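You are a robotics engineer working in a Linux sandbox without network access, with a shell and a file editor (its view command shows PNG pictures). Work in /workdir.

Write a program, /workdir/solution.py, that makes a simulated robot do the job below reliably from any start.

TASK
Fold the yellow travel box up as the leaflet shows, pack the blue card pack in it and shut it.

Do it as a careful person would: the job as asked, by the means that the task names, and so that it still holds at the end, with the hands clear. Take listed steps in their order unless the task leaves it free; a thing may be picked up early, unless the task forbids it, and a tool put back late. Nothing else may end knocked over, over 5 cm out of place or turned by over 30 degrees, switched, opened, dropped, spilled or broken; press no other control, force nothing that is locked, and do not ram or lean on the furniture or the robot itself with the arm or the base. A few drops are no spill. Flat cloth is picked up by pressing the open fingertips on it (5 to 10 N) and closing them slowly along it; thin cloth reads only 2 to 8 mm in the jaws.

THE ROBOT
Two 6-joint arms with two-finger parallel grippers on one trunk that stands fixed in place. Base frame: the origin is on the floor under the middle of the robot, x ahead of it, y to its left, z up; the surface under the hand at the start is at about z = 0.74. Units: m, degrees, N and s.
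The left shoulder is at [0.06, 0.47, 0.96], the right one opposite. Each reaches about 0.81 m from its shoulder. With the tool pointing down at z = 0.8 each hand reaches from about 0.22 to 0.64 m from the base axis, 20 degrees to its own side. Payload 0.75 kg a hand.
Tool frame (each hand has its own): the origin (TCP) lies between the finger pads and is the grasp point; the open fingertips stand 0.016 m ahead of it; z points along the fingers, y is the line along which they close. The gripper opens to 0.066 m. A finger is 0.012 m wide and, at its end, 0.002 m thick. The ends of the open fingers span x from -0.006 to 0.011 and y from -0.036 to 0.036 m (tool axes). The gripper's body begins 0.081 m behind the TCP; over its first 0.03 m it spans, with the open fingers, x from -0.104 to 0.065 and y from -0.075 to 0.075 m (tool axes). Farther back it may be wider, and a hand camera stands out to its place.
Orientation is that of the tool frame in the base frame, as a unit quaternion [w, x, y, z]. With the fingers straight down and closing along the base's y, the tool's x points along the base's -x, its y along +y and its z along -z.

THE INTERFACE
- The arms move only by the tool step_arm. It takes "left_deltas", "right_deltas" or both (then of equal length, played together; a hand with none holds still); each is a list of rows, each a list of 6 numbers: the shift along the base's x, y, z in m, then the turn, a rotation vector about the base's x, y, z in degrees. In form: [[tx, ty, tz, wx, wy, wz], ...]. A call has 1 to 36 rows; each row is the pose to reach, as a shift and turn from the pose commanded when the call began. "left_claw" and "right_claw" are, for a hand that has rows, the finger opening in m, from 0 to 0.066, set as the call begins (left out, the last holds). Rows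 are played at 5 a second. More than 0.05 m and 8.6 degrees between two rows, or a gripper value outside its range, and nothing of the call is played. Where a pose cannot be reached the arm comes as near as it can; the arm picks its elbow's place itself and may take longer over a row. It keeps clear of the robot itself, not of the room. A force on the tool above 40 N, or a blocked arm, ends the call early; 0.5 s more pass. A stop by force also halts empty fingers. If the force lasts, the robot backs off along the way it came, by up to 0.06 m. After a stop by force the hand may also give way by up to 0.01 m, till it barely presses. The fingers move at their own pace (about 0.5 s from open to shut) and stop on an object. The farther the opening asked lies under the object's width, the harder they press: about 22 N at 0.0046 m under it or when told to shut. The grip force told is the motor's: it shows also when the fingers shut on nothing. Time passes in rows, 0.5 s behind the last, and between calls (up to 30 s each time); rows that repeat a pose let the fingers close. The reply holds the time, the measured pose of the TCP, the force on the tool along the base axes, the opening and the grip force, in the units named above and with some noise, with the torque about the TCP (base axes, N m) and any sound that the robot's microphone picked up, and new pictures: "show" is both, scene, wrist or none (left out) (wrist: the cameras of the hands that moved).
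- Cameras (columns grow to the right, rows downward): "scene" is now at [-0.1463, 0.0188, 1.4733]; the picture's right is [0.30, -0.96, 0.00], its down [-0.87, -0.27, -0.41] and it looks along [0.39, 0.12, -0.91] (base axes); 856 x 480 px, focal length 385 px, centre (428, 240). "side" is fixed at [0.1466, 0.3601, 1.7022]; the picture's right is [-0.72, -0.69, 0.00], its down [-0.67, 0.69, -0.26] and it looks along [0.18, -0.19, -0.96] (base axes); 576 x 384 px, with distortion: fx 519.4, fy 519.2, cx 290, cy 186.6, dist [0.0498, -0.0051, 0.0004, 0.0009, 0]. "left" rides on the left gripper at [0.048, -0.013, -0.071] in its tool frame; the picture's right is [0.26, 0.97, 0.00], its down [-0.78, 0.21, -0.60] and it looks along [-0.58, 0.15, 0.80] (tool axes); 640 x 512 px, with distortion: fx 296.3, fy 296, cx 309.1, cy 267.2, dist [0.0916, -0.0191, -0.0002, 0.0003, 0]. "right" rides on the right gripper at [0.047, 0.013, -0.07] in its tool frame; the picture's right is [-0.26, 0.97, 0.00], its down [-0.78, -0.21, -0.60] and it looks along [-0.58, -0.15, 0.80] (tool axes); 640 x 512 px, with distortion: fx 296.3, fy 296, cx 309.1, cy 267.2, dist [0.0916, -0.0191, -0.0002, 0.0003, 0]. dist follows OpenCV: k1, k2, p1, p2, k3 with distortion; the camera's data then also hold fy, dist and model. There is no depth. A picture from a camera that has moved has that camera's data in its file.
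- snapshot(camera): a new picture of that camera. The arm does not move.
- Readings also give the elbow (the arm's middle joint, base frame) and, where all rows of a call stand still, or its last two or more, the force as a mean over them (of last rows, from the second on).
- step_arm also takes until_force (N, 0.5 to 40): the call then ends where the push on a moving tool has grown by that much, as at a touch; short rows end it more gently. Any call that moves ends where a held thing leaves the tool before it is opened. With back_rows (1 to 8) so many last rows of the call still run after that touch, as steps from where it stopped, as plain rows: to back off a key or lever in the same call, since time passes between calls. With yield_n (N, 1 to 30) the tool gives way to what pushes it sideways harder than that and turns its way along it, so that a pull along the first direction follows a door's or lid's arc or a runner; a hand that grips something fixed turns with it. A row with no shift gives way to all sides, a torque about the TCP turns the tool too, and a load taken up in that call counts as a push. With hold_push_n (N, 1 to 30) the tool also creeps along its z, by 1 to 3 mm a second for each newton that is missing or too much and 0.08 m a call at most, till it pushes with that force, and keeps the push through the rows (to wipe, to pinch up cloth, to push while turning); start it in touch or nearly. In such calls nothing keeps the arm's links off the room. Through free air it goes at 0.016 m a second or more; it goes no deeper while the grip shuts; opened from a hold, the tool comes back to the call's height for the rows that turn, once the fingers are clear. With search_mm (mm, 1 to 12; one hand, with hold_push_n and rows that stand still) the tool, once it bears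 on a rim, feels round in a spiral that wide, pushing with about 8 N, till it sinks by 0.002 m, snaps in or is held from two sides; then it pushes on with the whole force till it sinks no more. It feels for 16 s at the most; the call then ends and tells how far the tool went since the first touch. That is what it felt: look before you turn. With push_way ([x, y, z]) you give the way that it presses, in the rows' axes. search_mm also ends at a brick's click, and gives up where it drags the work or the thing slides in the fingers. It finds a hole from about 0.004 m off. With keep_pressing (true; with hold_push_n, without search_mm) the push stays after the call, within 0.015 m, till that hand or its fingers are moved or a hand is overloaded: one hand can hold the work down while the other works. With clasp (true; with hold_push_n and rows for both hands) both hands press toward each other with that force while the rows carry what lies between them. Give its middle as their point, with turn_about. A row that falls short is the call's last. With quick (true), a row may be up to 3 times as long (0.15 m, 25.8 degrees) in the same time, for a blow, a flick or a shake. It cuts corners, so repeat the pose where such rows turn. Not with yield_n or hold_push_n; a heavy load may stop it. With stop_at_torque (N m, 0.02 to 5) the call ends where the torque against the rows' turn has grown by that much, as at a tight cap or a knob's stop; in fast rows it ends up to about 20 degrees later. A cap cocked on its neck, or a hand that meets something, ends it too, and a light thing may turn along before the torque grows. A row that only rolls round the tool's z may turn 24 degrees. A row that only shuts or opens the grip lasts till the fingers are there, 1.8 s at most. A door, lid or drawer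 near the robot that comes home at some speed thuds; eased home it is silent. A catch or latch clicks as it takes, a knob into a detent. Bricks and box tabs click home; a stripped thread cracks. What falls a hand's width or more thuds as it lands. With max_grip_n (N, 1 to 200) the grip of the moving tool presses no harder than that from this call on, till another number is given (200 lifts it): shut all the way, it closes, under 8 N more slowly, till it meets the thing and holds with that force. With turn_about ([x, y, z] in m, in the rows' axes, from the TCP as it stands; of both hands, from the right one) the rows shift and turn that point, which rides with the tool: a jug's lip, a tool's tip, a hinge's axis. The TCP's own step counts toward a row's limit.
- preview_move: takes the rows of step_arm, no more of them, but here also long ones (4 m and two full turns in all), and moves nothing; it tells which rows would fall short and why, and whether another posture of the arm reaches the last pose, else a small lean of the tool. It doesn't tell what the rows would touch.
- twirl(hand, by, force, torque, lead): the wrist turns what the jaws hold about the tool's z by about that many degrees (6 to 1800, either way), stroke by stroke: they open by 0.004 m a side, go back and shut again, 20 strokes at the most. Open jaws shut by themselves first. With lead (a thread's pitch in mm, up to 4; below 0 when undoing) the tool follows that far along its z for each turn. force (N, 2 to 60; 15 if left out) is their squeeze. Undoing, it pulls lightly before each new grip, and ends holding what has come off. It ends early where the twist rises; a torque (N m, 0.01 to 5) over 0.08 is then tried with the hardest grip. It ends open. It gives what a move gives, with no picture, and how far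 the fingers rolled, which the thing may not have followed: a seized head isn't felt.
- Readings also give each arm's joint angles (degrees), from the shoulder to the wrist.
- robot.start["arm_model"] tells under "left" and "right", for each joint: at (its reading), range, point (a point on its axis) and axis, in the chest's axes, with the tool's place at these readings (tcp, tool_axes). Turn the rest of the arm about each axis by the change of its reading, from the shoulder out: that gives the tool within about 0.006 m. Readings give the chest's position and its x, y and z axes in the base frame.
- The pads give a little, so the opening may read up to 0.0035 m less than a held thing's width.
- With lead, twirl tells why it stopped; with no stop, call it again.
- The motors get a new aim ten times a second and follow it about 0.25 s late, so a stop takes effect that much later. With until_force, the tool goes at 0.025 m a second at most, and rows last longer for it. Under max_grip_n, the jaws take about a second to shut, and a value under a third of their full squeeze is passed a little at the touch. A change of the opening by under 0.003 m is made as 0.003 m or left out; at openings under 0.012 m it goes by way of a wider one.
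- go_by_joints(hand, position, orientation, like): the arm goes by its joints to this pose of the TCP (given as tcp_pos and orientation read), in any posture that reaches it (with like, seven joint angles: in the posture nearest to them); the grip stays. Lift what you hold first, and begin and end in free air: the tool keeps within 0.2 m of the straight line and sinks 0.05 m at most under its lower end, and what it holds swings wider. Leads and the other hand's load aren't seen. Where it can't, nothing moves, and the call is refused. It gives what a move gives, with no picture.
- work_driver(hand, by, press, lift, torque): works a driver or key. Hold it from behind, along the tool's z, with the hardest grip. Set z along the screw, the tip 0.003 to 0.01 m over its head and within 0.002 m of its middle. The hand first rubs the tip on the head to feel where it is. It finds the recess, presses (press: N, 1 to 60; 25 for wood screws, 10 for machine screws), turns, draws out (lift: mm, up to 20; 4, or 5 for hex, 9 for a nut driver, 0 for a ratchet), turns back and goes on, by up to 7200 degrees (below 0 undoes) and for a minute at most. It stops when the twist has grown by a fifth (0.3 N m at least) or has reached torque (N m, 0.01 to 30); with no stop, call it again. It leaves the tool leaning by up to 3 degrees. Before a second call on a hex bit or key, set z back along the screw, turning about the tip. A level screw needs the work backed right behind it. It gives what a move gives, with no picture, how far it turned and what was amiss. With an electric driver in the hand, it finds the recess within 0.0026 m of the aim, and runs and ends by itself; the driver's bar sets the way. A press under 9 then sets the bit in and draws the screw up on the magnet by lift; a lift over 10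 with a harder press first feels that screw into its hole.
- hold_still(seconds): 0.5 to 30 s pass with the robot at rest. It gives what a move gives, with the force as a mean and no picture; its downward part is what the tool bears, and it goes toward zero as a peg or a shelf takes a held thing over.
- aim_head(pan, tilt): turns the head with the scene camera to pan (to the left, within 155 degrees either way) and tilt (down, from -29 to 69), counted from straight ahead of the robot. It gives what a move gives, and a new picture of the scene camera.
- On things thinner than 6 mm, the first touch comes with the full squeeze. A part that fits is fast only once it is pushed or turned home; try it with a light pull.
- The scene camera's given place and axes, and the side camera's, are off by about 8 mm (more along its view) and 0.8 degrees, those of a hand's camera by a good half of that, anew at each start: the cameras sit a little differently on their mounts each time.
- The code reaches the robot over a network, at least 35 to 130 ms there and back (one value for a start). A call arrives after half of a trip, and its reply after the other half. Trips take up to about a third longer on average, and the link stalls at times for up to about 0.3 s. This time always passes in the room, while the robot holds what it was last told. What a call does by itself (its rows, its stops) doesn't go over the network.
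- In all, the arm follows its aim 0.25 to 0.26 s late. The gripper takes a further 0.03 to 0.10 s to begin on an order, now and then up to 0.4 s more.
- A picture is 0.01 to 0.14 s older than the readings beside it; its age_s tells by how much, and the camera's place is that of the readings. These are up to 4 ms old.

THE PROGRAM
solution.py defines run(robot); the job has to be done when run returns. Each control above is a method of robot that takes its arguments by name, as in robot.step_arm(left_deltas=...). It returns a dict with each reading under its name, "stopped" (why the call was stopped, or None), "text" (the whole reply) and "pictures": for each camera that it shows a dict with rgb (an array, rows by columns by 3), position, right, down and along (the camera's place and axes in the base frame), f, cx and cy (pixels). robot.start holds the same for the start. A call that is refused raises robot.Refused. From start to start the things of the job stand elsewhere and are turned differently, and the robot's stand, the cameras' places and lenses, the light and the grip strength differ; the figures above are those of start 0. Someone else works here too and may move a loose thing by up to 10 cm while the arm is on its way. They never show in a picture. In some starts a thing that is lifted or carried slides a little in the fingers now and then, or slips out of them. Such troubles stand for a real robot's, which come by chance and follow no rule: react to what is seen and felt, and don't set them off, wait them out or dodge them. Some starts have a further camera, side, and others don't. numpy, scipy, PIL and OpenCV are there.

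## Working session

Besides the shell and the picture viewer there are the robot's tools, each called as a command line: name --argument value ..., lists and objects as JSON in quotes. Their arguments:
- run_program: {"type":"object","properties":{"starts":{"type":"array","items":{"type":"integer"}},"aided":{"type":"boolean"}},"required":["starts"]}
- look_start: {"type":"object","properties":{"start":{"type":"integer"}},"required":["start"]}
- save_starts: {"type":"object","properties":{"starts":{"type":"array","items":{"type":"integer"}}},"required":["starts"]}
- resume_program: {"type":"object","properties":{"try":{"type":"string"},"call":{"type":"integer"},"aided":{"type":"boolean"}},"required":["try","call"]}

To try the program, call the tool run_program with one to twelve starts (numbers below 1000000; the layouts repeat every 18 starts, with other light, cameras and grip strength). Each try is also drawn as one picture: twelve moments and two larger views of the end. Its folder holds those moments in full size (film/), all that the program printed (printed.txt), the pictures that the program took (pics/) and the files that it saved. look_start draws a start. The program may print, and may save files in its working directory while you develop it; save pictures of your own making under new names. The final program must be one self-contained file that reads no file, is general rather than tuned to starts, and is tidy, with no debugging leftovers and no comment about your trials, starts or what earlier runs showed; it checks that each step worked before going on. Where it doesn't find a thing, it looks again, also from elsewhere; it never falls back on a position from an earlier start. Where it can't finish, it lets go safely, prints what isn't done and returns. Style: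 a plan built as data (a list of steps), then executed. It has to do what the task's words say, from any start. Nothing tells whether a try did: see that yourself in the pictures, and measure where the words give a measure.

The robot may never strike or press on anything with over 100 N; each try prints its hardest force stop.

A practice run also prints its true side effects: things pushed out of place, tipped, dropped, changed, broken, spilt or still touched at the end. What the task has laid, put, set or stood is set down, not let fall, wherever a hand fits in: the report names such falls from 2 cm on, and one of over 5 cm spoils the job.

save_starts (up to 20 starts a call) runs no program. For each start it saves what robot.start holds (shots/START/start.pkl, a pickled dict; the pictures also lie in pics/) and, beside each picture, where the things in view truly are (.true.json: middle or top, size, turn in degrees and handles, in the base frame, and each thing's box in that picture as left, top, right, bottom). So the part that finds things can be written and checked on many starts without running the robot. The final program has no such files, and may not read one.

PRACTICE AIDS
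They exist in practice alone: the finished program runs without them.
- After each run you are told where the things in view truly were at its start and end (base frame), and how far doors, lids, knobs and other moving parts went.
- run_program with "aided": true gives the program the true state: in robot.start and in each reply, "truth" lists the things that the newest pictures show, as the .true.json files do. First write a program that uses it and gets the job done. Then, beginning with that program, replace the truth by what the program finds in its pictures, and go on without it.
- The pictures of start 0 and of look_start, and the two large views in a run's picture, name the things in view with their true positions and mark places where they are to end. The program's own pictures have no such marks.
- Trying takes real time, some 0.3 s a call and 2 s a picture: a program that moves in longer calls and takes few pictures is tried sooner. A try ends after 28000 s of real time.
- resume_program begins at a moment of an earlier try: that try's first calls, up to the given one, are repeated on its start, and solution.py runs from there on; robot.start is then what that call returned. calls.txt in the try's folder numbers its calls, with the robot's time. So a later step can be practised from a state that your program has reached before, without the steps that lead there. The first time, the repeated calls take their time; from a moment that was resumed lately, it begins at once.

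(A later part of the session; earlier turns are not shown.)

```bash
cd /workdir && cat src/45_bench.py
```

```text
# ---------------------------------------------------------------- working at the table

def parking(hand):
    return Pose([0.3, 0.36 * SIDE[hand], 0.96], attitude(-30 * SIDE[hand]))


def pressing_attitudes(hand):
    """Ways to stand a hand on its fingertips, each with a cost."""
    side = SIDE[hand]
    leans = [(0, 0)] + list(product((15, 23, 32, 45), (55, 90, 115, 135, 160)))
    return [(lean * 0.08 * MM + abs(heading + 45) * 0.01 * MM, attitude(heading * side, lean, toward * side))
            for (lean, toward), heading in product(leans, range(-180, 180, 45))]


class Bench(Rig):
    """The robot with what it knows of the things on the table."""

    def __init__(self, robot):
        super().__init__(robot)
        self.pack, self.packed, self.leaflet = None, False, np.zeros((0, 3))
        self.holder, self.held, self.attempt = None, None, 0

    def body(self, hand):
        return arm_cloud(self.arms[hand].kinematics, self.joints(hand), self.arms[hand].width)

    def crowds(self, hand, cloud, margin=AMPLE):
        return cKDTree(self.body(hand)).query(cloud, distance_upper_bound=margin)[0].min() < margin

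    def meets(self, goal):
        return all(least <= self.belief.angle(crease)[0] <= most for crease, (least, most) in goal.items())

    def surroundings(self):
        heights = np.arange(0, 0.25, SPACING)[:, None, None]
        leaflet = (self.leaflet + heights * [0.15, 0, 1]).reshape(-1, 3)
        return np.vstack([ROBOT_PLATE, leaflet] + ([self.pack(surface(PACK))] if self.pack and not self.packed else []))

    def box(self, changes=None, but=()):
        """The box's cloud, with some creases at other angles (degrees) than now."""
        angles = self.belief.angles() | {name: angle * DEG for name, angle in (changes or {}).items()}
        cloud = box_cloud(self.belief.frame(), angles, but)
        return np.vstack([cloud, self.belief.frame()(surface(PACK))]) if self.packed else cloud

    def track(self, hand, poses):
        """The joint angles along a list of poses, and the least ease on the way."""
        kinematics = self.arms[hand].kinematics
        q, miss = kinematics.posture(poses[0])
        route = [q]
        for pose in poses[1:]:
            q, more = kinematics.solve(pose, q)
            route, miss = route + [q], max(miss, more)
        return route, min(map(kinematics.ease, route)) if miss < 0.5 * MM else -1

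    def choose(self, hand, ways, width, room, least=6 * MM, tips=False):
        """Of ways (cost, poses, result), the result of the one that is best in reach and in the clear."""
        best, choice = -np.inf, None
        for cost, poses, result in sorted(ways, key=lambda way: way[0]):
            if AMPLE - cost <= best:
                break
            clear = min(room.clearance(pose(gripper_cloud(round(width, 2), tips))) for pose in poses)
            if clear < least or clear - cost <= best:
                continue
            route, ease = self.track(hand, poses)
            if ease < 0:
                continue
            clear = min(room.clearance(arm_cloud(self.arms[hand].kinematics, q, width, tips)) for q in route)
            score = clear - cost - 0.6 * MM * max(0, 15 - ease / DEG)
            if clear >= least and score > best:
                best, choice, self.chosen = score, result, (clear, cost, ease / DEG)
        if choice is None:
            raise Failed(f"the {hand} hand has no room to work")
        return choice

    def grip(self, hand, width, pause=3, **options):
        """Opens or shuts the fingers where the hand is."""
        self.move({hand: [(self.aim(hand), self.arms[hand].push)]}, grip={hand: width}, pause=pause, **options)

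    def travel(self, hand, pose, width=None, **options):
        """Takes a free hand to a pose by a clear way, its fingers opened no wider than they must be."""
        arm = self.arms[hand]
        width = arm.width if width is None else width
        narrow = min(width, arm.width)
        room = Room(self.surroundings(), self.box(), self.body(other(hand)))
        start, (goal, miss) = self.joints(hand), arm.kinematics.posture(pose)
        if miss > 2 * MM:
            raise Failed(f"the {hand} hand cannot reach {pose.p.round(3)}")
        if self.crowds(other(hand), arm_cloud(arm.kinematics, goal, width), 5 * MM):
            raise Failed(f"the {other(hand)} hand is in the way")
        ends = [(arm.kinematics.pose(q).p, room.clearance(arm_cloud(arm.kinematics, q, narrow)) - 2 * MM) for q in (start, goal)]

        def spare(q):
            """The room at some joint angles beyond what is wanted there: less of it near the way's ends."""
            place = arm.kinematics.pose(q).p
            wanted = min(18 * MM, *(clear + 0.15 * np.linalg.norm(place - end) for end, clear in ends))
            return room.clearance(arm_cloud(arm.kinematics, q, narrow)) / max(wanted, 1 * MM)

        def exits(q):
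            here = arm.kinematics.pose(q)
            ways = [[], [drawn_back(here, 0.05)], [raised(here, 0.06)], [raised(here, 0.13)]]
            ways += [[first, Pose(first.p + [-0.02, 0.1 * SIDE[hand], 0.03], first.R)] for first in ways[1] + ways[2]]
            ways += [way + [parking(hand)] for way in ways[:4]]
            tracks = [[q] + [arm.kinematics.posture(stop)[0] for stop in way] for way in ways]
            return [track for track in tracks if np.abs(np.diff(track[:2], axis=0)).sum() < 3 or len(track) == 2]

        def length(stops):
            return (np.abs(np.diff(stops, axis=0)) * [3, 3, 3, 1, 1, 1]).max(1).sum() + 0.05 * len(stops)

        @lru_cache
        def leg(a, b):
            steps = np.linspace(a, b, 2 + int(length([a, b]) / (5 * DEG)))
            return steps, min(map(spare, steps))

        best = (-np.inf, None)
        for stops in sorted((a + b[::-1] for a, b in product(exits(start), exits(goal))), key=length):
            legs = [leg(tuple(a), tuple(b)) for a, b in zip(stops, stops[1:])]
            clear = min(clear for _, clear in legs)
            if clear > best[0]:
                best = (clear, np.vstack([steps for steps, _ in legs]))
            if clear >= 1:
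                break
        if best[0] < 0.5:
            raise Failed(f"the {hand} hand has no clear way")
        if width < arm.width - 3 * MM:
            self.grip(hand, width, 1)
        more = arm.adrift or width > narrow + 3 * MM
        self.swing(hand, best[1], **({} if more else options))
        if arm.adrift:
            self.jump(hand, arm.command, like=self.reply[hand + "_joint angles"])
        if more:
            self.move({hand: [pose]}, grip={hand: width}, pause=2, **options)

    def sweep(self, hand, poses, width):
        """The clouds of an arm that goes through these poses."""
        return [arm_cloud(self.arms[hand].kinematics, q, width) for q in self.track(hand, poses)[0]]

    def on_box(self, pose, force=(0, 0, 0)):
        """A stop given in the box's frame."""
        frame = self.belief.frame()
        return frame @ pose, frame.R @ force

    def picture(self, camera):
        fresh = camera in self.reply.get("pictures", {})
        return self.view(camera, self.reply if fresh else None)

    def fit_box(self, view, slid=2 * MM):
        """Fits the box to a picture, allowing for ever larger slides. Tells whether it fits."""
        belief = self.belief
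        before, best = (belief.x, belief.P), None
        for spread in (slid, slid + 4 * MM, slid + 12 * MM):
            belief.x, belief.P = before[0].copy(), before[1].copy()
            belief.doubt(spread, spread / 0.12)
            agree = belief.fit(view, belief.box_edges)
            if best is None or agree.sum() > 1.15 * best[0].sum() + 5:
                best = (agree, belief.x, belief.P)
            if best[0].sum() > 0.8 * len(best[0]):
                break
        fits = best[0].sum() >= 0.45 * len(best[0]) - 5
        belief.x, belief.P = best[1:] if fits else before
        self.seen = (best[0].sum(), best[0].sum() / max(1, len(best[0])))
        return fits

    def look(self, camera, slid=2 * MM):
        if not self.fit_box(self.picture(camera), slid):
            raise Failed("the box is not where it was")

    def viewpoints(self, hand, crease):
        """Cameras that show a crease's panel: as they stand, and then the hand's from above and from the side."""
        yield hand
        yield "scene"
        for leans, towards in (((10, 25), (90, 135, 180)), ((50, 40), (90, 65, 115))):
            middle, ways = self.belief.poses()[crease](PANELS[crease].middle()), []
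            for (k, lean), (j, toward), heading, away in product(enumerate(leans), enumerate(towards), range(-180, 180, 45), (0.08, 0.12)):
                pose = drawn_back(hand_at(middle, attitude(heading, lean, toward * SIDE[hand])), away)
                ways.append(((k + j + 50 * away) * MM + 0.01 * abs(self.aim(hand).gap(pose)[1]), [pose], pose))
            try:
                room = Room(self.surroundings(), self.box(), arm=[self.body(other(hand))])
                self.travel(hand, self.choose(hand, ways, WIDE_OPEN, room, 15 * MM, True), WIDE_OPEN, show="wrist")
            except Failed:
                continue
            yield hand

    def measure(self, hand, crease, expected):
        """Finds a crease's angle afresh, from more pictures until they leave no doubt."""
        belief, degrees = self.belief, np.arange(-46 if crease == "lid" else -2, 130, 2.0)
        support, fits = -np.minimum(((degrees - expected) / 12) ** 2, 3), False
        belief.expect(crease, expected, 6)
        for camera in self.viewpoints(hand, crease):
            view, before = self.picture(camera), (belief.x.copy(), belief.P.copy())
            fitted = self.fit_box(view)
            support += belief.support(view, crease, degrees)
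            peak = degrees[support.argmax()]
            if abs(peak - belief.angle(crease)[0]) > 4:
                belief.x, belief.P = before
                belief.expect(crease, peak, 3)
                fitted = self.fit_box(view)
            fits |= fitted
            self.lead = (camera, peak, support.max() - support[np.abs(degrees - peak) > 10].max())
            if fitted and support.max() > support[np.abs(degrees - peak) > 10].max() + 8:
                break
        if not fits:
            raise Failed("the box is not where it was")

    def scenes(self):
        """Pictures of the table from the head, turned in several ways."""
        for pan, tilt in ((5, 55), (25, 50), (-20, 50)):
            self.take(self.robot.aim_head(pan=pan, tilt=tilt))
            yield self.picture("scene")

    def locate_box(self, headings):
        """Finds the box anywhere on the table, and the leaflet beyond it. Returns the picture that shows them."""
        for view in self.scenes():
            for tried in (headings, np.arange(-6, 7, 2)):
                score, *place = find_box(self.belief, view, self.belief.heading() + tried)
                if score > 0.25:
                    self.belief.place(*place, 10 * MM, 2 * DEG)
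            if score > 0.25 and self.fit_box(view):
                return view
        raise Failed("the box is not to be seen")

    def locate_pack(self, camera):
        """Finds the pack with a camera or, failing that, from the head. Tells whether it lay where it was thought to."""
        def views():
            yield self.picture(camera)
            for hand in HANDS:
                self.park(hand)
            yield from self.scenes()

        for k, view in enumerate(views()):
            score, pose = find_pack(self.belief, view)
            if score > 0.7:
                before, self.pack = self.pack, pose
                return k == 0 and before is not None and before.gap(pose)[0] < 0.03
        raise Failed("the pack is not to be seen")

    def withdraw(self):
        """Gets both hands off the box, whatever they were doing, and parks them."""
        self.holder = None
        for hand, arm in self.arms.items():
            if self.crowds(hand, np.vstack([self.box(), self.belief.frame()(PANEL_CLOUDS["floor"])]), 0.03) or self.aim(hand).p[2] < TABLE_Z + 0.05:
                self.move({hand: [self.tool(hand)]}, grip={hand: max(arm.width, 0.014)}, pause=2, max_grip_n=200)
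                self.move({hand: [drawn_back(self.aim(hand), 0.06)]}, speed=0.05)
        for hand in HANDS:
            try:
                self.park(hand)
            except Failed:
                self.move({hand: [raised(self.aim(hand), 0.08)]})
                self.jump(hand, parking(hand))

    def let_go(self):
        """Lifts the hand that holds the box down."""
        hand, self.holder = self.holder, None
        if hand:
            here = self.aim(hand)
            self.move({hand: [raised(here, 2 * MM), drawn_back(raised(here, 12 * MM), 15 * MM)]}, speed=0.06)

    def park(self, hand):
        if self.holder == hand:
            self.let_go()
        if self.aim(hand).gap(parking(hand))[0] > 0.03:
            self.travel(hand, parking(hand))

    def hold(self, hand, spots, push, arm, *clouds, force=16):
        """Presses the box down on one of some spots (mm), in line with a push (point, way) and clear of some clouds."""
        def lever(spot):
            return 0 if push is None else abs(np.cross(spot.p - np.array([*push[0], 0]) * MM, bearing(push[1]))[2])

        frame, ways = self.belief.frame(), []
        for (u, v), (cost, R) in product(spots, pressing_attitudes(hand)):
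            cost += 0.06 * np.hypot(u, v) * MM * (push is None)
            spot = hand_at(np.array([u, v, 1]) * MM, R)
            stays = self.holder == hand and np.allclose(spot.p, self.held.p) and np.allclose(R, self.held.R)
            ways.append((cost + 0.1 * lever(spot) - 5 * MM * stays, [frame @ spot], (spot, stays)))
        spot, stays = self.choose(hand, ways, 0, Room(self.surroundings(), self.box(), *clouds, arm=arm))
        if stays:
            return
        self.let_go()
        if self.crowds(other(hand), np.vstack(self.sweep(hand, [frame @ spot, frame @ drawn_back(spot, 30 * MM)], 0))):
            self.park(other(hand))
        self.travel(hand, frame @ drawn_back(spot, 30 * MM), 0, show="wrist")
        self.look(hand)
        self.move({hand: [self.on_box(drawn_back(spot, 5 * MM)), self.on_box(spot, -7 * Z)]}, speed=0.04)
        self.move({hand: [(self.tool(hand), -force * Z)]})
        self.holder, self.held = hand, spot
```

```bash
cd /workdir && cat src/40_motion.py src/38_room.py; cat dev/s1.py dev/go.sh dev/full.py
```

```text
# ---------------------------------------------------------------- moving

POINT_DOWN = np.diag([-1.0, 1, -1])


class Arm:
    """Keeps one arm's commanded joints, and leads them by their friction and sag."""
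    FRICTION = np.array([0.3, 0.18, 0.25, 0.17, 0.15, 0.3]) * DEG
    FRICTION_PER_NM = np.array([0, 0.08, 0.06, 0, 0, 0]) * DEG
    SAG_PER_NM = np.array([0, 0.176, 0.155, 0.75, 0.5, 0]) * DEG
    GIVE_PER_NM = np.array([0.72, 0.22, 0.26, 1.1, 1.1, 0]) * DEG

    def __init__(self, start, hand):
        self.hand, self.kinematics = hand, Kinematics(start, hand)
        self.read(start)
        self.rest()
        self.halted()

    def read(self, reply):
        w, *xyz = reply[self.hand + "_orientation"]
        pose = Pose(reply[self.hand + "_tcp_pos"], Rotation.from_quat([*xyz, w]).as_matrix())
        rough = np.array(reply[self.hand + "_joint angles"])[Kinematics.JOINTS] * DEG
        self.joints = self.kinematics.solve(pose, rough)[0]
        self.width = reply[self.hand + "_grip_width"]
        self.force = np.array(reply[self.hand + "_contact_force"])

    def rest(self):
        """Takes the measured joints as the aim."""
        self.aim, self.lead, self.strain, self.push = self.joints, np.zeros(6), np.zeros(6), np.zeros(3)

    def halted(self):
        """The robot has stopped the arm and holds it where it is, so its commanded pose is known only roughly."""
        self.command = self.kinematics.pose(self.joints - self.SAG_PER_NM * self.kinematics.gravity(self.joints))
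        self.adrift = True

    def lacking(self):
        """The further push that would take the fingertips to where they were sent."""
        tool, axes, points = self.kinematics.forward(self.aim)
        levers = np.cross(axes, tool(TIP_Z * Z) - points)
        miss = tool(TIP_Z * Z) - self.kinematics.pose(self.joints)(TIP_Z * Z)
        return np.linalg.solve(levers.T @ (levers * self.GIVE_PER_NM[:, None]), miss)

    def commands(self, path):
        """The poses to command so that the joints pass through the given angles, pushing with the given forces."""
        poses = []
        for q, push in path:
            tool, axes, points = self.kinematics.forward(q)
            torque, weight = np.cross(axes, tool(TIP_Z * Z) - points) @ push, self.kinematics.gravity(q)
            strain = self.GIVE_PER_NM * torque
            self.lead = np.clip(self.lead + (q + strain - self.aim - self.strain) / (0.15 * DEG), -1, 1)
            self.aim, self.strain, self.push = q, strain, push
            friction = self.FRICTION + self.FRICTION_PER_NM * np.abs(weight - torque)
            poses.append(self.kinematics.pose(q + strain - self.SAG_PER_NM * weight + friction * self.lead))
        return poses


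def row_marks(spans):
    """For legs that take so many seconds: each row's leg, and how far along it the row lies."""
    times = np.r_[0, np.cumsum(np.maximum(spans, 1e-3))]
    marks = np.interp(np.linspace(0, times[-1], int(np.ceil(5 * times[-1])) + 1)[1:], times, range(len(times)))
    legs = np.minimum(marks.astype(int), len(spans) - 1)
    return list(zip(legs, marks - legs))


class Rig:
    """The robot, moved in true places of the base frame."""

    def __init__(self, robot):
        self.robot, self.carrying, self.clicks = robot, False, 0
        self.arms = {hand: Arm(robot.start, hand) for hand in HANDS}
        self.belief = Belief({hand: arm.kinematics for hand, arm in self.arms.items()})

    def take(self, reply):
        for arm in self.arms.values():
            arm.read(reply)
        self.reply = reply
        self.clicks += str(reply.get("heard")).count("click")

    def tool(self, hand):
        """Where the hand is."""
        return self.belief.tool(hand, self.arms[hand].joints)

    def aim(self, hand):
        """Where the hand was last sent."""
        return self.belief.tool(hand, self.arms[hand].aim)

    def view(self, camera, reply=None):
        reply = reply or self.robot.snapshot(camera=camera)
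        return View(camera, reply["pictures"][camera], {hand: arm.joints for hand, arm in self.arms.items()},
                    {hand: arm.width for hand, arm in self.arms.items()})

    def jump(self, hand, pose, **options):
        """Goes by the joints to a pose as read, after which the commanded pose is known exactly."""
        arm = self.arms[hand]
        *xyz, w = Rotation.from_matrix(pose.R).as_quat()
        self.take(self.robot.go_by_joints(hand=hand, position=pose.p.tolist(), orientation=[float(v) for v in (w, *xyz)], **options))
        arm.rest()
        arm.command, arm.adrift = pose, False

    def joints(self, hand):
        """The true angles that the joints were last sent to."""
        return self.arms[hand].aim + self.belief.x[Belief.OFFSETS[hand]]

    def move(self, paths, speed=0.1, spin=30, **options):
        """Takes each hand, in step, through its list of poses, each with the force to push there if any."""
        count = max(len(path) for path in paths.values())
        legs, pushes = {}, {}
        for hand, path in paths.items():
            stops = [(self.aim(hand), self.arms[hand].push), *path, *[path[-1]] * (count - len(path))]
            legs[hand] = [stop[0] if isinstance(stop, tuple) else stop for stop in stops]
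            pushes[hand] = np.array([stop[1] if isinstance(stop, tuple) else np.zeros(3) for stop in stops], float)
        spans = [[max(*(legs[hand][k].gap(legs[hand][k + 1]) / np.array([speed, spin * DEG])),
                      np.linalg.norm(pushes[hand][k + 1] - pushes[hand][k]) / 12) for k in range(count)]
                 for hand in paths]
        rows = {hand: [] for hand in paths}
        for hand, leg in legs.items():
            q = self.joints(hand)
            for k, share in row_marks(np.max(spans, 0)):
                q, miss = self.arms[hand].kinematics.solve(leg[k].toward(leg[k + 1], share), q)
                if miss > 4 * MM:
                    raise Failed(f"the {hand} hand cannot reach {leg[k + 1].p.round(3)}")
                rows[hand].append((q, pushes[hand][k] + share * (pushes[hand][k + 1] - pushes[hand][k])))
        self.follow(rows, **options)

    def swing(self, hand, route, **options):
        """Takes a free hand through closely spaced joint angles."""
        poses = [self.arms[hand].kinematics.pose(q) for q in route]
        spans = [max(*(a.gap(b) / np.array([0.18, 36 * DEG])), np.abs(step).max() / (45 * DEG))
                 for a, b, step in zip(poses, poses[1:], np.diff(route, axis=0))]
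        rows = [(route[k] + share * (route[k + 1] - route[k]), np.zeros(3)) for k, share in row_marks(spans)]
        self.follow({hand: rows}, **options)

    def follow(self, rows, grip=None, pause=0, **options):
        """Plays rows of joint angles and pushes. Where only a flap has slipped from the fingers, it goes on."""
        commands = {}
        for hand, path in rows.items():
            path = [(q - self.belief.x[Belief.OFFSETS[hand]], push) for q, push in path + path[-1:] * pause]
            commands[hand] = self.arms[hand].commands(path)
        options |= {hand + "_claw": float(width) for hand, width in (grip or {}).items()}
        while any(commands.values()):
            commands = in_short_rows({hand: [self.arms[hand].command] + poses for hand, poses in commands.items()})
            left, before = len(next(iter(commands.values()))), {hand: arm.command for hand, arm in self.arms.items()}
            call = {name: value for name, value in options.items() if name != "show" or left <= 36}
            for hand, poses in commands.items():
                call[hand + "_deltas"] = [[*(pose.p - before[hand].p).tolist(), *(rotvec(pose.R @ before[hand].R.T) / DEG).tolist()]
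                                          for pose in poses[:36]]
                self.arms[hand].command = poses[:36][-1]
            self.take(self.robot.step_arm(**call))
            trouble, done = self.reply["stopped"] or next((key for key in self.reply if "out of reach" in key), None), 36
            if trouble:
                for arm in self.arms.values():
                    arm.halted()
                if self.carrying or "left the tool" not in trouble:
                    self.give_up_moving()
                    raise Failed(f"a move was cut short: {trouble}")
                done = max(0, int(re.search(r"\d+", trouble).group()) - 2)
                commands = {hand: commands.get(hand, [before[hand]] * left) for hand in HANDS}
            commands = {hand: poses[done:] for hand, poses in commands.items()}

    def give_up_moving(self):
        for arm in self.arms.values():
            arm.rest()


def in_short_rows(commands):
    """Each hand's poses after its first, with more put between those that lie too far apart for one row."""
    steps = np.array([[a.gap(b) for a, b in zip(poses, poses[1:])] for poses in commands.values()])
    parts = (steps / [0.048, 8.3 * DEG]).max(axis=(0, 2)).astype(int) + 1
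    return {hand: [a.toward(b, (k + 1) / count) for a, b, count in zip(poses, poses[1:], parts) for k in range(count)]
            for hand, poses in commands.items()}


def hand_at(point, R, finger=0, width=0):
    """The tool's pose that puts a fingertip (finger +1 or -1; 0: between both) at a point."""
    return Pose(np.asarray(point) - R @ [TIP_X, finger * width / 2, TIP_Z], R)


def pointing(along, closing):
    """The tool's axes for fingers that point one way and close along another."""
    along = unit(along)
    across = unit(np.cross(closing, along))
    return np.array([across, np.cross(along, across), along]).T


def attitude(heading, lean=0, toward=0):
    """Fingers down, turned by `heading`; then the wrist leans by `lean` toward the bearing `toward` (degrees)."""
    return turn(lean * DEG * np.array([-np.sin(toward * DEG), np.cos(toward * DEG), 0])) @ turn(heading * DEG * Z) @ POINT_DOWN


def raised(pose, height):
    return Pose(pose.p + height * Z, pose.R)


def drawn_back(pose, length):
    return Pose(pose.p - length * pose.R[:, 2], pose.R)


def other(hand):
    return HANDS[1 - HANDS.index(hand)]


# ---------------------------------------------------------------- keeping clear
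# Bodies are clouds of points on their surfaces.

SPACING = 9 * MM
AMPLE = 25 * MM


def surface(corners, spacing=SPACING):
    """Points all over a convex body."""
    points = []
    for a, b, c in corners[ConvexHull(corners).simplices]:
        count = int(np.linalg.norm([b - a, c - a, c - b], axis=1).max() / (0.7 * spacing)) + 1
        i, j = np.triu_indices(count + 1)
        points.append(a + (np.outer(j - i, b - a) + np.outer(i, c - a)) / count)
    points = np.vstack(points)
    return np.vstack([corners, points[np.unique(np.round(points / spacing), axis=0, return_index=True)[1]]])


@lru_cache
def gripper_cloud(width, tips=True):
    cloud = np.vstack([surface(part) for part in gripper_parts(width)])
    return cloud if tips else cloud[cloud[:, 2] < -25 * MM]


def arm_cloud(kinematics, q, width, tips=True):
    """The hand and the forearm."""
    tool, axes, points = kinematics.forward(q)
    along = unit(points[4] - points[3])
    ring = np.array([turn(k * 30 * DEG * along) @ axes[4] for k in range(12)]) * 36 * MM
    forearm = points[4] + np.arange(-0.25, 0.04, 0.014)[:, None, None] * along + ring
    return np.vstack([tool(gripper_cloud(round(width, 2), tips)), forearm.reshape(-1, 3)])


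PANEL_CLOUDS = {name: surface(np.vstack([np.c_[panel.outline, np.full(len(panel.outline), height)]
                                         for height in (-CARD / 2, CARD / 2)]), 5 * MM) for name, panel in PANELS.items()}
CLOSED_FINGERS = np.vstack([surface(part, 3 * MM) for part in gripper_parts(0)[0:4:2]])
ROBOT_PLATE = surface(block((130, 182), (-450, 450), (802, 840)))


def box_cloud(frame, angles, but=()):
    """Those parts of the box that stand off the table."""
    cloud = np.vstack([pose(PANEL_CLOUDS[name]) for name, pose in fold(frame, angles).items() if name not in but])
    return cloud[cloud[:, 2] > frame.p[2] + 8 * MM]


class Room:
    """Things to keep clear of, the table included. The other arm gets a wider berth."""

    def __init__(self, *clouds, arm=()):
        self.trees = [(cKDTree(np.vstack(each)), berth) for each, berth in ((clouds, 0), (arm, 7 * MM)) if len(each)]

    def clearance(self, cloud):
        return min(AMPLE, cloud[:, 2].min() - TABLE_Z + 5 * MM,
                   *(tree.query(cloud, distance_upper_bound=AMPLE + berth)[0].min() - berth for tree, berth in self.trees))
def trial(g,hand,flap,flip,l0=2,down=6,push=6,rise=2.5,keep=5,slide=True,look=True):
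    out = bearing(flap.out);along = np.cross(Z, out) * np.sign(flap.slide);start = -abs(flap.slide);lean=flap.lean[0]
    def stop(lean, way, away, height, push=0, down=0, drag=0):
        pose = flap.stop(0, flip, lean, (way * along + away * out + (height - 1) * Z) * MM, 0)[0]
        return g.on_box(pose, drag * along - push * out - down * Z)
    def felt(lean):
        tip = [TIP_X, flip * flap.width / 2, TIP_Z]
        miss = g.belief.frame().R.T @ (g.tool(hand)(tip) - stop(lean, 0, 0, 0)[0](tip)) / MM
        return np.array([miss @ along, miss @ out, miss[2]])
    log=[]
    def T(tag,l):
        g.robot.snapshot(camera=hand);t=g.robot.truth.get(flap.crease);log.append('%s %s %s'%(tag,t['now'] if t else '?',(felt(l)-ref).round(1)[1:]))
    ref=np.zeros(3)
    g.travel(hand, stop(l0, start, 10, 25)[0], flap.width, show="wrist");g.look(hand);log.append('rest %s'%g.robot.truth[flap.crease]['now'])
    g.move({hand: [stop(l0, start, 6, 8)]})
    g.move({hand: [stop(l0, start, 5, 0, 0, down), stop(l0, start, 0, 0, push, down)]}, speed=0.02)
    way, away, table = ref = felt(l0)
    g.move({hand: [stop(l0, way, away, table, keep, 1), stop(l0, way, away, table + rise, keep, -0.5)]}, speed=0.008);T('up',l0)
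    g.move({hand: [stop(lean, way, away, table + rise, keep, -1)]}, speed=0.015,spin=15);T('lean',lean)
    g.move({hand: [stop(lean, way+3, away, table + rise, keep, -1,2),stop(lean, 0, away-3, table + rise-1, keep, -1,2)]}, speed=0.015,spin=15);T('slid',lean)
    g.move({hand: [stop(lean, 0, away + 3, table + 2), stop(lean, 0, away + 10, table + 8)]}, speed=0.03)
    print(hand,l0,down,push,rise,keep,'|',' | '.join(log))
def run(robot):
    g=begin(robot,FROM)
    for hand in HANDS:
        s=SIDE[hand];flap=Flap(hand+" wing", (165, 120.5*s), 90*s, 90, 22*s, 0.08, lean={0: 35}, back={0: 5, 15: 8}, squeeze={10: 3, 30: 1.5})
        flip=g.plan_lift(hand, flap, np.linspace(0, 30, 4), grid((135,155,175),s*np.array((20,0,-25,-50))), leans=[5])
        for kw in VAR: trial(g,hand,flap,flip,**kw)
        g.let_go();g.park(hand)
#!/bin/bash
# go.sh [checkpoint|-] [stop step|None] [trace steps]
cd /workdir
F="None"; [ -n "$1" ] && [ "$1" != "-" ] && F="'$1'"
{ echo "FROM=$F;STOP=${2:-None};TRACE=[${3}]"; cat dev/full.py; } > dev/_go.py
python3 dev/build.py dev/_go.py
[ "$F" != "None" ] && python3 -c "import pickle;d=pickle.load(open('runs/$1','rb'));print('resume at call',d['n'])"
exit 0
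def run(robot):
    g=begin(robot,FROM);dry=getattr(robot,'dry',0)==1
    first=int(re.search(r'ck_(\d+)',FROM).group(1)) if FROM else 0
    try:
        for k,step in list(enumerate(PLAN))[first:STOP]:
            g.ck('%02d'%k);n=g.robot.n;g.trace=k in TRACE
            if dry and g.verbose: print('#',k,step.name)
            if k in TRACE: step.tries=1
            try: achieve(g,step)
            finally:
                if not dry and g.robot.n>n: print(f'#{k} c{n} {step.name[:24]} x{g.attempt+1}:',g.errors())
        g.ck('%02d'%(k+1));g.trace=False
        if STOP is None: g.withdraw()
    except Failed as e: print('GAVE UP',e)
    if not dry: g.robot.snapshot(camera='scene');print('END',ang(g))
```

```bash
cd /workdir && cat src/20_box.py src/30_vision.py
```

```text
# ---------------------------------------------------------------- the box
# Its frame: origin in the middle of the floor, u toward the lid, v to the left, w up. Outlines are in mm.

CARD = 1.6 * MM


@dataclass
class Panel:
    parent: str
    pivot: np.ndarray
    axis: np.ndarray
    outline: np.ndarray

    def middle(self):
        return np.array([*self.outline.mean(0), 0])


def make_panels():
    def mirrored(half):
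        return half + [(u, -v) for u, v in half[::-1]]

    def panel(parent, pivot, axis, outline):
        return Panel(parent, np.array([*pivot, 0]) * MM, axis, np.array(outline, float) * MM)

    ear = [(57.5, 88.4), (57.5, 135.5), (61, 139), (86.5, 139), (100, 114), (101.5, 88.4)]
    panels = {
        "floor": panel(None, (0, 0), Z, mirrored([(-56, 90.6), (56, 90.6)])),
        "front": panel("floor", (-56, 0), Y, mirrored(
            [(-92, 1.5), (-93.5, 5.5), (-97.5, 9.5), (-103, 11), (-103, 88.4), (-56, 88.4)])),
        "back": panel("floor", (56, 0), -Y, mirrored([(56, 88.4), (103, 88.4), (103, 82.8)])),
        "lid": panel("back", (103, 0), -Y, mirrored([(103, 82.8), (212.7, 82.8), (212.7, 77)])),
        "tuck": panel("lid", (212.7, 0), -Y, mirrored([(212.7, 77), (235, 77), (245, 74), (252, 67), (254.7, 57)])),
    }
    for hand, sign in SIDE.items():
        for name, parent, hinge, outline in [
            ("front ear", "front", 88.4, [(-u, v) for u, v in ear]),
            ("back ear", "back", 88.4, ear),
            ("outer", "floor", 90.6, [(-55.3, 90.6), (-55.3, 137.8), (55.3, 137.8), (55.3, 90.6)]),
            ("top", hand + " outer", 137.8, [(-54.5, 137.8), (-54.5, 142.6), (54.5, 142.6), (54.5, 137.8)]),
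            ("inner", hand + " top", 142.6, [(-54.3, 142.6), (-51.5, 188), (51.5, 188), (54.3, 142.6)]),
            ("wing", "lid", 82.8, [(104.5, 82.8), (107, 92), (115.5, 102), (130, 112.5), (155, 120.5),
                                   (196.5, 120.5), (209.5, 82.8)]),
        ]:
            panels[f"{hand} {name}"] = panel(parent, (0, sign * hinge), sign * X, [(u, sign * v) for u, v in outline])
    return panels


PANELS = make_panels()
NAMES = list(PANELS)
CREASES = NAMES[1:]
SLOTS = [np.array([(a * 18, b * 83), (a * 42, b * 83), (a * 42, b * 87), (a * 18, b * 87)]) * MM
         for a in (1, -1) for b in (1, -1)]


def carried_by(name):
    """The creases that move a panel."""
    return [] if name == "floor" else [name] + carried_by(PANELS[name].parent)


@lru_cache
def moved_by(crease):
    """The panels that a crease moves."""
    return [name for name in CREASES if crease in carried_by(name)]


def fold(frame, angles):
    """Each panel's pose, for the box's frame and its creases' angles."""
    poses = {"floor": frame}
    for name in CREASES:
        panel = PANELS[name]
        poses[name] = poses[panel.parent] @ about(panel.pivot, panel.axis * angles.get(name, 0))
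    return poses


class Blank:
    """The flat blank as a map of panels, and points along the panels' rims."""
    CELL = 0.25 * MM
    CORNER = np.array([-110, -200]) * MM

    def __init__(self):
        self.map = np.full((1600, 1500), -1, np.int32)
        loops = [(k, PANELS[name].outline) for k, name in enumerate(NAMES)] + [(-1, slot) for slot in SLOTS]
        for label, loop in loops:
            cv2.fillPoly(self.map, [np.int32(np.round((loop - self.CORNER) / self.CELL))], label)
        rims = []
        for label, loop in loops:
            for a, b in zip(loop, np.roll(loop, -1, 0)):
                count = int(np.linalg.norm(b - a) / (3 * MM))
                normal = unit([b[1] - a[1], a[0] - b[0]])
                for share in (np.arange(count) + 0.5) / max(count, 1):
                    point = a + share * (b - a)
                    out = normal if self.label(point - 0.6 * MM * normal) == max(label, 0) else -normal
                    beyond = self.label(point + 0.6 * MM * out)
                    if beyond < max(label, 0):
                        rims.append((max(label, 0), beyond, *point, 0, *out, 0))
        rims = np.array(rims)
        self.panel, self.hinged = rims[:, 0].astype(int), rims[:, 1] >= 0
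        self.point, self.normal = rims[:, 2:5], rims[:, 5:]

    def label(self, points):
        cells = np.nan_to_num((np.asarray(points)[..., :2] - self.CORNER) / self.CELL + 0.5)
        cells = np.clip(cells, 0, [1499, 1599]).astype(int)
        return self.map[cells[..., 1], cells[..., 0]]

    def cast(self, poses, origin, rays, panels=NAMES):
        """The first panel that each ray meets (-1 for none), and how far off."""
        label, reach = np.full(rays.shape[:-1], -1), np.full(rays.shape[:-1], np.inf)
        for name in panels:
            k = NAMES.index(name)
            start, way = poses[name].inverse()(origin), rays @ poses[name].R
            length = -start[2] / np.where(np.abs(way[..., 2]) < 1e-9, 1e-9, way[..., 2])
            hit = (length > 0) & (length < reach) & (self.label(start + length[..., None] * way) == k)
            label[hit], reach[hit] = k, length[hit]
        return label, reach


BLANK = Blank()


# ---------------------------------------------------------------- seeing

class View:
    """One picture with its lens, and the readings of the arms when it was taken."""

    def __init__(self, camera, picture, joints, widths):
        self.camera, self.joints, self.widths = camera, joints, widths
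        self.rgb = picture["rgb"]
        self.focal = np.array([picture["f"], picture.get("fy", picture["f"])])
        self.centre = np.array([picture["cx"], picture["cy"]])
        self.dist = np.array(picture.get("dist", np.zeros(5)), float)
        axes = np.array([picture["right"], picture["down"], picture["along"]]).T
        self.stated = Pose(picture["position"], turn(rotvec(axes)))
        smooth = cv2.GaussianBlur(self.rgb.astype(np.float32), (0, 0), 0.7)
        red, green, blue = np.moveaxis(smooth, -1, 0)
        self.bright = smooth.max(-1)
        self.light = np.log(red + green + 20)
        self.yellow = (green - blue) / (green + blue + 10)
        self.blue = (blue - red) / (blue + red + 10)
        self.robot = None

    def project(self, pose, points):
        local = pose.inverse()(points)
        flat = local[..., :2] / np.maximum(local[..., 2:], 1e-3)
        square = np.minimum((flat ** 2).sum(-1, keepdims=True), 3)
        return flat * (1 + self.dist[0] * square + self.dist[1] * square ** 2) * self.focal + self.centre

    def rays(self, pose, pixels):
        bent = (np.asarray(pixels) - self.centre) / self.focal
        flat = bent
        for _ in range(5):
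            square = np.minimum((flat ** 2).sum(-1, keepdims=True), 3)
            flat = bent / (1 + self.dist[0] * square + self.dist[1] * square ** 2)
        return unit(np.concatenate([flat, np.ones_like(flat[..., :1])], -1) @ pose.R.T)

    def inside(self, pixels, margin=3):
        return ((pixels > margin) & (pixels < np.array(self.rgb.shape[1::-1]) - 1 - margin)).all(-1)

    def across(self, pose, points, tangents):
        """Where lines show: pixels, the picture's normals, and the pixels that they move per metre."""
        pixels = self.project(pose, points)
        slopes = np.stack([self.project(pose, points + 1e-5 * axis) - pixels for axis in (X, Y, Z)], -1) / 1e-5
        along = np.einsum("nij,nj->ni", slopes, tangents)
        normals = unit(along[:, ::-1] * [1, -1] + 1e-9)
        return pixels, normals, np.einsum("ni,nij->nj", normals, slopes)


def sample(image, pixels):
    return map_coordinates(image, [pixels[..., 1], pixels[..., 0]], order=1, mode="nearest")


def find_steps(profiles, reach, usable=True):
    """The strongest fall in each profile (half-pixel samples, centred): its offset in pixels and its size."""
    falls = (profiles[:, :-6] - profiles[:, 6:]) * usable
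    offsets = (np.arange(falls.shape[1]) - (falls.shape[1] - 1) / 2) / 2
    best = (falls * (np.abs(offsets) <= reach[:, None]) / (1 + (offsets / reach[:, None]) ** 2 / 2)).argmax(1)
    rows = np.arange(len(best))
    window = profiles[rows[:, None], best[:, None] + np.arange(7)]
    share = np.clip((window - window[:, -1:]) / (window[:, :1] - window[:, -1:] + 1e-9), 0, 1)
    return offsets[best] + (share.sum(1) - 3.5) / 2, falls[rows, best]


def leeway(J, P, scale):
    """How many pixels each edge may lie from where it is expected."""
    return np.clip(scale * np.sqrt(np.maximum(((J @ P) * J).sum(1), 0)) + 2, 2, 40)


def lines_across(pixels, normals, reach):
    span = np.ceil(reach.max(initial=0)) + 2
    return pixels[:, None] + normals[:, None] * np.arange(-span, span + 0.1, 0.5)[:, None]


def card_edges(view, pixels, normals, reach, bare):
    """How far out along each normal the card's edge shows, and whether it shows at all."""
    line = lines_across(pixels, normals, reach)
    yellow, light, bright = (sample(image, line) for image in (view.yellow, view.light, view.bright))
    seen = view.inside(line, 1)
    card = seen[:, :-6] & seen[:, 6:] & (yellow[:, :-6] > 0.3)
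    miss, fall = find_steps(yellow, reach, card & (bright[:, 6:] > 25))
    both = card & (yellow[:, 6:] > 0.3)
    (darker, down), (lighter, rise) = find_steps(light, reach, both), find_steps(-light, reach, both)
    return np.where(bare, miss, np.where(down > rise, darker, lighter)), np.where(bare, fall > 0.13, np.maximum(down, rise) > 0.07)


def edge_strength(view, pixels, normals, bare):
    """How plainly a card's edge shows at each pixel (0 to 1)."""
    line = pixels[:, None] + normals[:, None] * np.arange(-4, 4.1, 0.5)[:, None]
    yellow, light = sample(view.yellow, line), sample(view.light, line)
    against_table = (yellow[:, :-6] - yellow[:, 6:]) / 0.2
    against_card = np.abs(light[:, :-6] - light[:, 6:]) * (yellow[:, 6:] > 0.3) / 0.15
    strength = np.clip(np.where(bare[:, None], against_table, against_card), 0, 1) * (yellow[:, :-6] > 0.3)
    return (strength * np.exp(-np.arange(-2.5, 2.6, 0.5) ** 2 / 8)).max(1)


def blocked(hulls, origin, rays):
    """Which rays meet one of the convex bodies, each given by its planes."""
    hit = np.zeros(rays.shape[:-1], bool)
    for planes in hulls:
        room, speed = -(planes[:, :3] @ origin + planes[:, 3]), rays @ planes[:, :3].T
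        length = room / np.where(np.abs(speed) < 1e-9, 1e-9, speed)
        enter = np.where(speed < 0, length, 0).max(-1)
        hit |= (enter < np.where(speed >= 0, length, np.inf).min(-1)) & (enter > 0)
    return hit


def hull(corners, margin):
    return ConvexHull(corners).equations - [0, 0, 0, margin]


class Belief:
    """What is known of the box and of the robot's own errors, kept as an extended Kalman filter."""
    OFFSETS = {"left": slice(0, 6), "right": slice(6, 12)}
    MOUNT = {"left": slice(12, 18), "right": slice(18, 24), "scene": slice(24, 30)}
    BOX = slice(30, 36)
    ANGLES = slice(36, 36 + len(CREASES))
    SLOP = slice(ANGLES.stop, ANGLES.stop + 6)

    def __init__(self, kinematics):
        self.kinematics = kinematics
        self.x = np.zeros(self.SLOP.stop)
        self.x[self.BOX][:3] = 0.35, 0, TABLE_Z + CARD / 2
        spread = np.zeros_like(self.x)
        for hand in HANDS:
            spread[self.OFFSETS[hand]] = np.array([1, 1, 1, 2.5, 2.5, 2.5]) * DEG
            spread[self.MOUNT[hand]] = [5 * MM] * 3 + [0.4 * DEG] * 3
        spread[self.MOUNT["scene"]] = [8 * MM, 8 * MM, 12 * MM] + [0.8 * DEG] * 3
        spread[self.BOX] = [0, 0, 1 * MM, 0, 0, 0]
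        self.P = np.diag(spread ** 2 + 1e-12)

    def frame(self):
        x = self.x[self.BOX]
        return Pose(x[:3], turn([x[3], x[4], 0]) @ turn(x[5] * Z))

    def heading(self):
        return self.x[self.BOX][5] / DEG

    def angles(self):
        return dict(zip(CREASES, self.x[self.ANGLES]))

    def poses(self):
        return fold(self.frame(), self.angles())

    def angle(self, name):
        """A crease's angle and its uncertainty, in degrees."""
        k = self.ANGLES.start + CREASES.index(name)
        return self.x[k] / DEG, np.sqrt(self.P[k, k]) / DEG

    def forget(self, k, value, spread):
        self.x[k] = value
        self.P[k, :] = self.P[:, k] = 0
        self.P[k, k] = spread ** 2 + 1e-12

    def expect(self, name, degrees, spread):
        self.forget(self.ANGLES.start + CREASES.index(name), degrees * DEG, spread * DEG)

    def place(self, x, y, yaw, spread, turned):
        for k, value, doubt in ((0, x, spread), (1, y, spread), (5, yaw, turned)):
            self.forget(self.BOX.start + k, value, doubt)

    def doubt(self, spread, turned):
        """The box may have slid and turned by so much, and its bent creases may have crept."""
        for k, doubt in ((0, spread), (1, spread), (5, turned)):
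            self.P[self.BOX.start + k, self.BOX.start + k] += doubt ** 2
        for k in range(self.ANGLES.start, self.ANGLES.stop):
            if abs(self.x[k]) > 3 * DEG and self.P[k, k] < (2 * DEG) ** 2:
                self.P[k, k] += (1.2 * DEG) ** 2

    def tool(self, hand, joints):
        return self.kinematics[hand].pose(joints + self.x[self.OFFSETS[hand]])

    def camera(self, view):
        """The camera's true pose, and the screw (spin, shift at the origin) by which each state moves it."""
        screws, pose = np.zeros((len(self.x), 6)), view.stated
        if view.camera in HANDS:
            arm, joints = self.kinematics[view.camera], view.joints[view.camera]
            tool, axes, points = arm.forward(joints + self.x[self.OFFSETS[view.camera]])
            pose = tool @ arm.pose(joints).inverse() @ pose
            screws[self.OFFSETS[view.camera]] = np.hstack([axes, np.cross(points, axes)])
        for part in (self.MOUNT[view.camera], self.SLOP):
            pose = pose @ Pose(self.x[part][:3], turn(self.x[part][3:]))
            screws[part] = np.block([[np.zeros((3, 3)), pose.R.T], [pose.R.T, np.cross(pose.p, pose.R.T)]])
        return pose, screws

    def robot_hulls(self, view):
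        hulls = []
        for hand in HANDS:
            joints = view.joints[hand] + self.x[self.OFFSETS[hand]]
            tool, _, points = self.kinematics[hand].forward(joints)
            parts = gripper_parts(view.widths[hand])
            if hand == view.camera:
                hulls += [hull(tool(part), 1 * MM) for part in parts[:4]]
                continue
            hulls += [hull(tool(part), 5 * MM) for part in parts]
            cube = block((-40, 40), (-40, 40), (-40, 40))
            hulls += [hull(np.vstack([cube + points[a], cube + points[b]]), 0) for a, b in ((1, 2), (2, 4))]
        if view.camera == "scene":
            hulls.append(hull(block((-300, 175), (-620, 620), (815, 835)), 3 * MM))
        return hulls

    def in_sight(self, view, pixels):
        """Which pixels lie in the picture and not on the robot."""
        if view.robot is None:
            camera = self.camera(view)[0]
            cells = np.moveaxis(np.mgrid[0:view.rgb.shape[0]:4, 0:view.rgb.shape[1]:4][::-1], 0, -1) + 1.5
            view.robot = blocked(self.robot_hulls(view), camera.p, view.rays(camera, cells)).astype(np.float32)
        return view.inside(pixels) & (sample(view.robot, (pixels - 1.5) / 4) < 0.3)

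    def rims(self, view, camera, poses, panels=NAMES):
        """The rim points of some panels that ought to show as edges: their panels, places, pixels,
        outward normals in the picture, pixels moved per metre, and whether no card lies behind them."""
        keep = np.flatnonzero(np.isin(BLANK.panel, [NAMES.index(name) for name in panels]))
        own, hinged = BLANK.panel[keep], BLANK.hinged[keep]
        axes, origins = np.array([poses[name].R for name in NAMES]), np.array([poses[name].p for name in NAMES])
        points = np.einsum("nij,nj->ni", axes[own], BLANK.point[keep]) + origins[own]
        outward, up = np.einsum("nij,nj->ni", axes[own], BLANK.normal[keep]), axes[own, :, 2]
        sight = unit(camera.p - points)
        points = points - up * (np.sign((sight * up).sum(1) * (sight * outward).sum(1)) * CARD / 2 * ~hinged)[:, None]
        pixels, normals, pull = view.across(camera, points, np.cross(up, outward))
        flip = np.sign((pull * outward).sum(1))[:, None]
        normals, pull = normals * flip, pull * flip
        beside = pixels[:, None] + normals[:, None] * np.array([-4, -2.5, 2.5, 4])[:, None]
        clear = self.in_sight(view, beside[:, [0, 3]]).all(1) & (camera.inverse()(points)[:, 2] > 0.03)
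        label, reach = np.full((len(own), 4), -1), np.zeros((len(own), 4))
        label[clear], reach[clear] = BLANK.cast(poses, camera.p, view.rays(camera, beside[clear]))
        clear &= (label[:, :2] == own[:, None]).all(1) & (label[:, 2] == label[:, 3]) & (label[:, 2] != own)
        bare = label[:, 2] < 0
        creased = hinged & (np.abs((axes[label[:, 2], :, 2] * up).sum(1)) < 0.85)
        clear &= bare | creased | (~hinged & (reach[:, 2] > np.linalg.norm(points - camera.p, axis=1) + 6 * MM))
        return own[clear], points[clear], pixels[clear], normals[clear], pull[clear], bare[clear]

    def box_edges(self, view, P, scale):
        """How far the box's edges show from where they are expected, and how that hangs on the state."""
        (camera, screws), poses = self.camera(view), self.poses()
        own, points, pixels, normals, pull, bare = self.rims(view, camera, poses)
        J = -np.hstack([np.cross(points, pull), pull]) @ screws.T
        J[:, self.BOX] = np.hstack([pull, np.cross(points - poses["floor"].p, pull)])
        for k, name in enumerate(CREASES):
            moved = np.isin(own, [NAMES.index(each) for each in moved_by(name)])
            axis, pivot = poses[name].R @ PANELS[name].axis, poses[name](PANELS[name].pivot)
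            J[:, self.ANGLES.start + k] = moved * (np.cross(axis, points - pivot) * pull).sum(1)
        miss, found = card_edges(view, pixels, normals, leeway(J, P, scale), bare)
        return J, miss, np.where(bare, 1.0, 2.0), found, pixels + normals * miss[:, None]

    def support(self, view, crease, degrees):
        """How well a picture bears out each of some angles of a crease: by the yellow that its panels cover, and by their edges."""
        camera, poses, panels = self.camera(view)[0], self.poses(), moved_by(crease)
        middle = poses[crease](PANELS[crease].middle()) - camera.p
        step = max(1.5, 3.5 * MM * view.focal[0] / np.linalg.norm(middle))
        pixels = np.mgrid[0:view.rgb.shape[1]:step, 0:view.rgb.shape[0]:step].reshape(2, -1).T
        rays = view.rays(camera, pixels)
        evidence = np.clip((sample(view.yellow, pixels) - 0.33) / 0.08, -1, 1) * np.clip((sample(view.bright, pixels) - 20) / 25, 0, 1)
        telling = (np.linalg.norm(np.cross(rays, middle), axis=1) < 0.24) & self.in_sight(view, pixels)
        telling[telling] = BLANK.cast(poses, camera.p, rays[telling], [name for name in NAMES if name not in panels])[0] < 0
        evidence, rays, scores = evidence[telling], rays[telling], []
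        for angle in degrees:
            poses = fold(self.frame(), self.angles() | {crease: angle * DEG})
            _, _, pixels, normals, _, bare = self.rims(view, camera, poses, panels)
            scores.append(0.15 * evidence[BLANK.cast(poses, camera.p, rays, panels)[0] >= 0].sum()
                          + (edge_strength(view, pixels, normals, bare) - np.where(bare, 0.55, 0.6)).sum())
        return np.array(scores)

    def finger_edges(self, view, P, scale):
        """The same for the outline of the camera's own open fingers."""
        camera, screws = self.camera(view)
        tool = self.tool(view.camera, view.joints[view.camera])
        width, lines = view.widths[view.camera], []
        for sign in (1, -1):
            ends = [[finger_corner(back, side, face, sign, width) for back in (1 * MM, 36 * MM)]
                    for side, face in ((-1, 0), (1, 1))]
            ends.append([finger_corner(0, side, 0, sign, width) for side in (-1, 1)])
            middle = finger_corner(20 * MM, 1, 0, sign, width)
            for (a, b), count in zip(ends, (18, 18, 8)):
                lines += [(a + share * (b - a), b - a, middle) for share in np.linspace(0.1, 0.9, count)]
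        points, tangents, middles = np.moveaxis(np.array(lines), 1, 0)
        points = tool(points)
        pixels, normals, pull = view.across(camera, points, unit(tangents) @ tool.R.T)
        flip = np.sign(((pixels - view.project(camera, tool(middles))) * normals).sum(1))[:, None]
        normals, pull = normals * flip, pull * flip
        J = np.zeros((len(points), len(self.x)))
        mount = self.MOUNT[view.camera]
        J[:, mount] = -np.hstack([np.cross(points, pull), pull]) @ screws[mount].T
        reach = leeway(J, P, scale)
        bright = sample(view.bright, lines_across(pixels, normals, reach))
        miss, rise = find_steps(-bright, reach, bright[:, :-6] < 90)
        return J, miss, np.full(len(miss), 0.7), rise > 22, pixels + normals * miss[:, None]

    def fit(self, view, edges):
        """Takes in one picture. Tells for each edge point in view whether it shows where it is now expected."""
        slop = [0.6 * MM] * 3 + [0.15 * DEG] * 3 if view.camera in HANDS else [0.1 * MM] * 3 + [0.01 * DEG] * 3
        for k, spread in zip(range(self.SLOP.start, self.SLOP.stop), slop):
            self.forget(k, 0, spread)
        start, prior = self.x.copy(), self.P
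        P = prior
        for narrow in (1, 0.6, 0.35, 0.2, 0.1, 0.03, 0, 0):
            J, miss, noise, found, pixels = edges(view, narrow ** 2 * prior + P * (narrow < 1), 2.5)
            target = miss + J @ (self.x - start)
            width = noise + narrow * np.sqrt(np.maximum(((J @ prior) * J).sum(1), 0))
            left = miss
            for _ in range(6):
                weight = found / (1 + (left / width) ** 2) ** 2 / (8 * noise ** 2)
                P = np.linalg.solve(np.eye(len(start)) + prior @ J.T @ (J * weight[:, None]), prior)
                step = P @ J.T @ (weight * target)
                left = target - J @ step
                width = np.maximum(noise, 0.8 * width)
            self.x = start + step
        self.P = (P + P.T) / 2
        agree = found & (np.abs(left) < 1.5 * noise)
        view.matched = pixels[agree]
        return agree


def table_map(view, pose, height, cell):
    """The picture's pixel for each cell of a level grid, and the grid."""
    xs, ys = np.meshgrid(np.arange(-0.1, 1.0, cell), np.arange(-0.7, 0.8, cell), indexing="ij")
    grid = np.stack([xs, ys, np.full_like(xs, height)], -1)
    pixels = view.project(pose, grid)
    return pixels, grid, view.inside(pixels) & (pose.inverse()(grid)[..., 2] > 0.05)


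def find_box(belief, view, headings):
    """How well the box's shape, folded as it now is, fits where it fits best (up to 1); that place, and the heading."""
    cell, camera, middle = 4 * MM, belief.camera(view)[0], belief.frame().p
    pixels, grid, seen = table_map(view, camera, TABLE_Z, cell)
    bright = sample(view.bright, pixels)
    lit = seen & (bright > 0.45 * np.percentile(bright[seen], 90))
    evidence = (lit * np.clip((sample(view.yellow, pixels) - 0.33) / 0.08, -1, 1)).astype(np.float32)
    rays = unit(middle + np.moveaxis(np.mgrid[-72:73, -72:73, 0:1][..., 0], 0, -1) * cell - camera.p)
    best = (-np.inf,)
    for yaw in np.asarray(headings) * DEG:
        shape = np.float32(BLANK.cast(fold(Pose(middle, turn(yaw * Z)), belief.angles()), camera.p, rays)[0] >= 0)
        rim = cv2.dilate(shape, np.ones((9, 9))) - shape
        score = cv2.filter2D(evidence, -1, shape - rim, borderType=cv2.BORDER_CONSTANT) / (shape + rim).sum()
        at = np.unravel_index(score.argmax(), score.shape)
        best = max(best, (score[at], *grid[at][:2], yaw))
    return best
```

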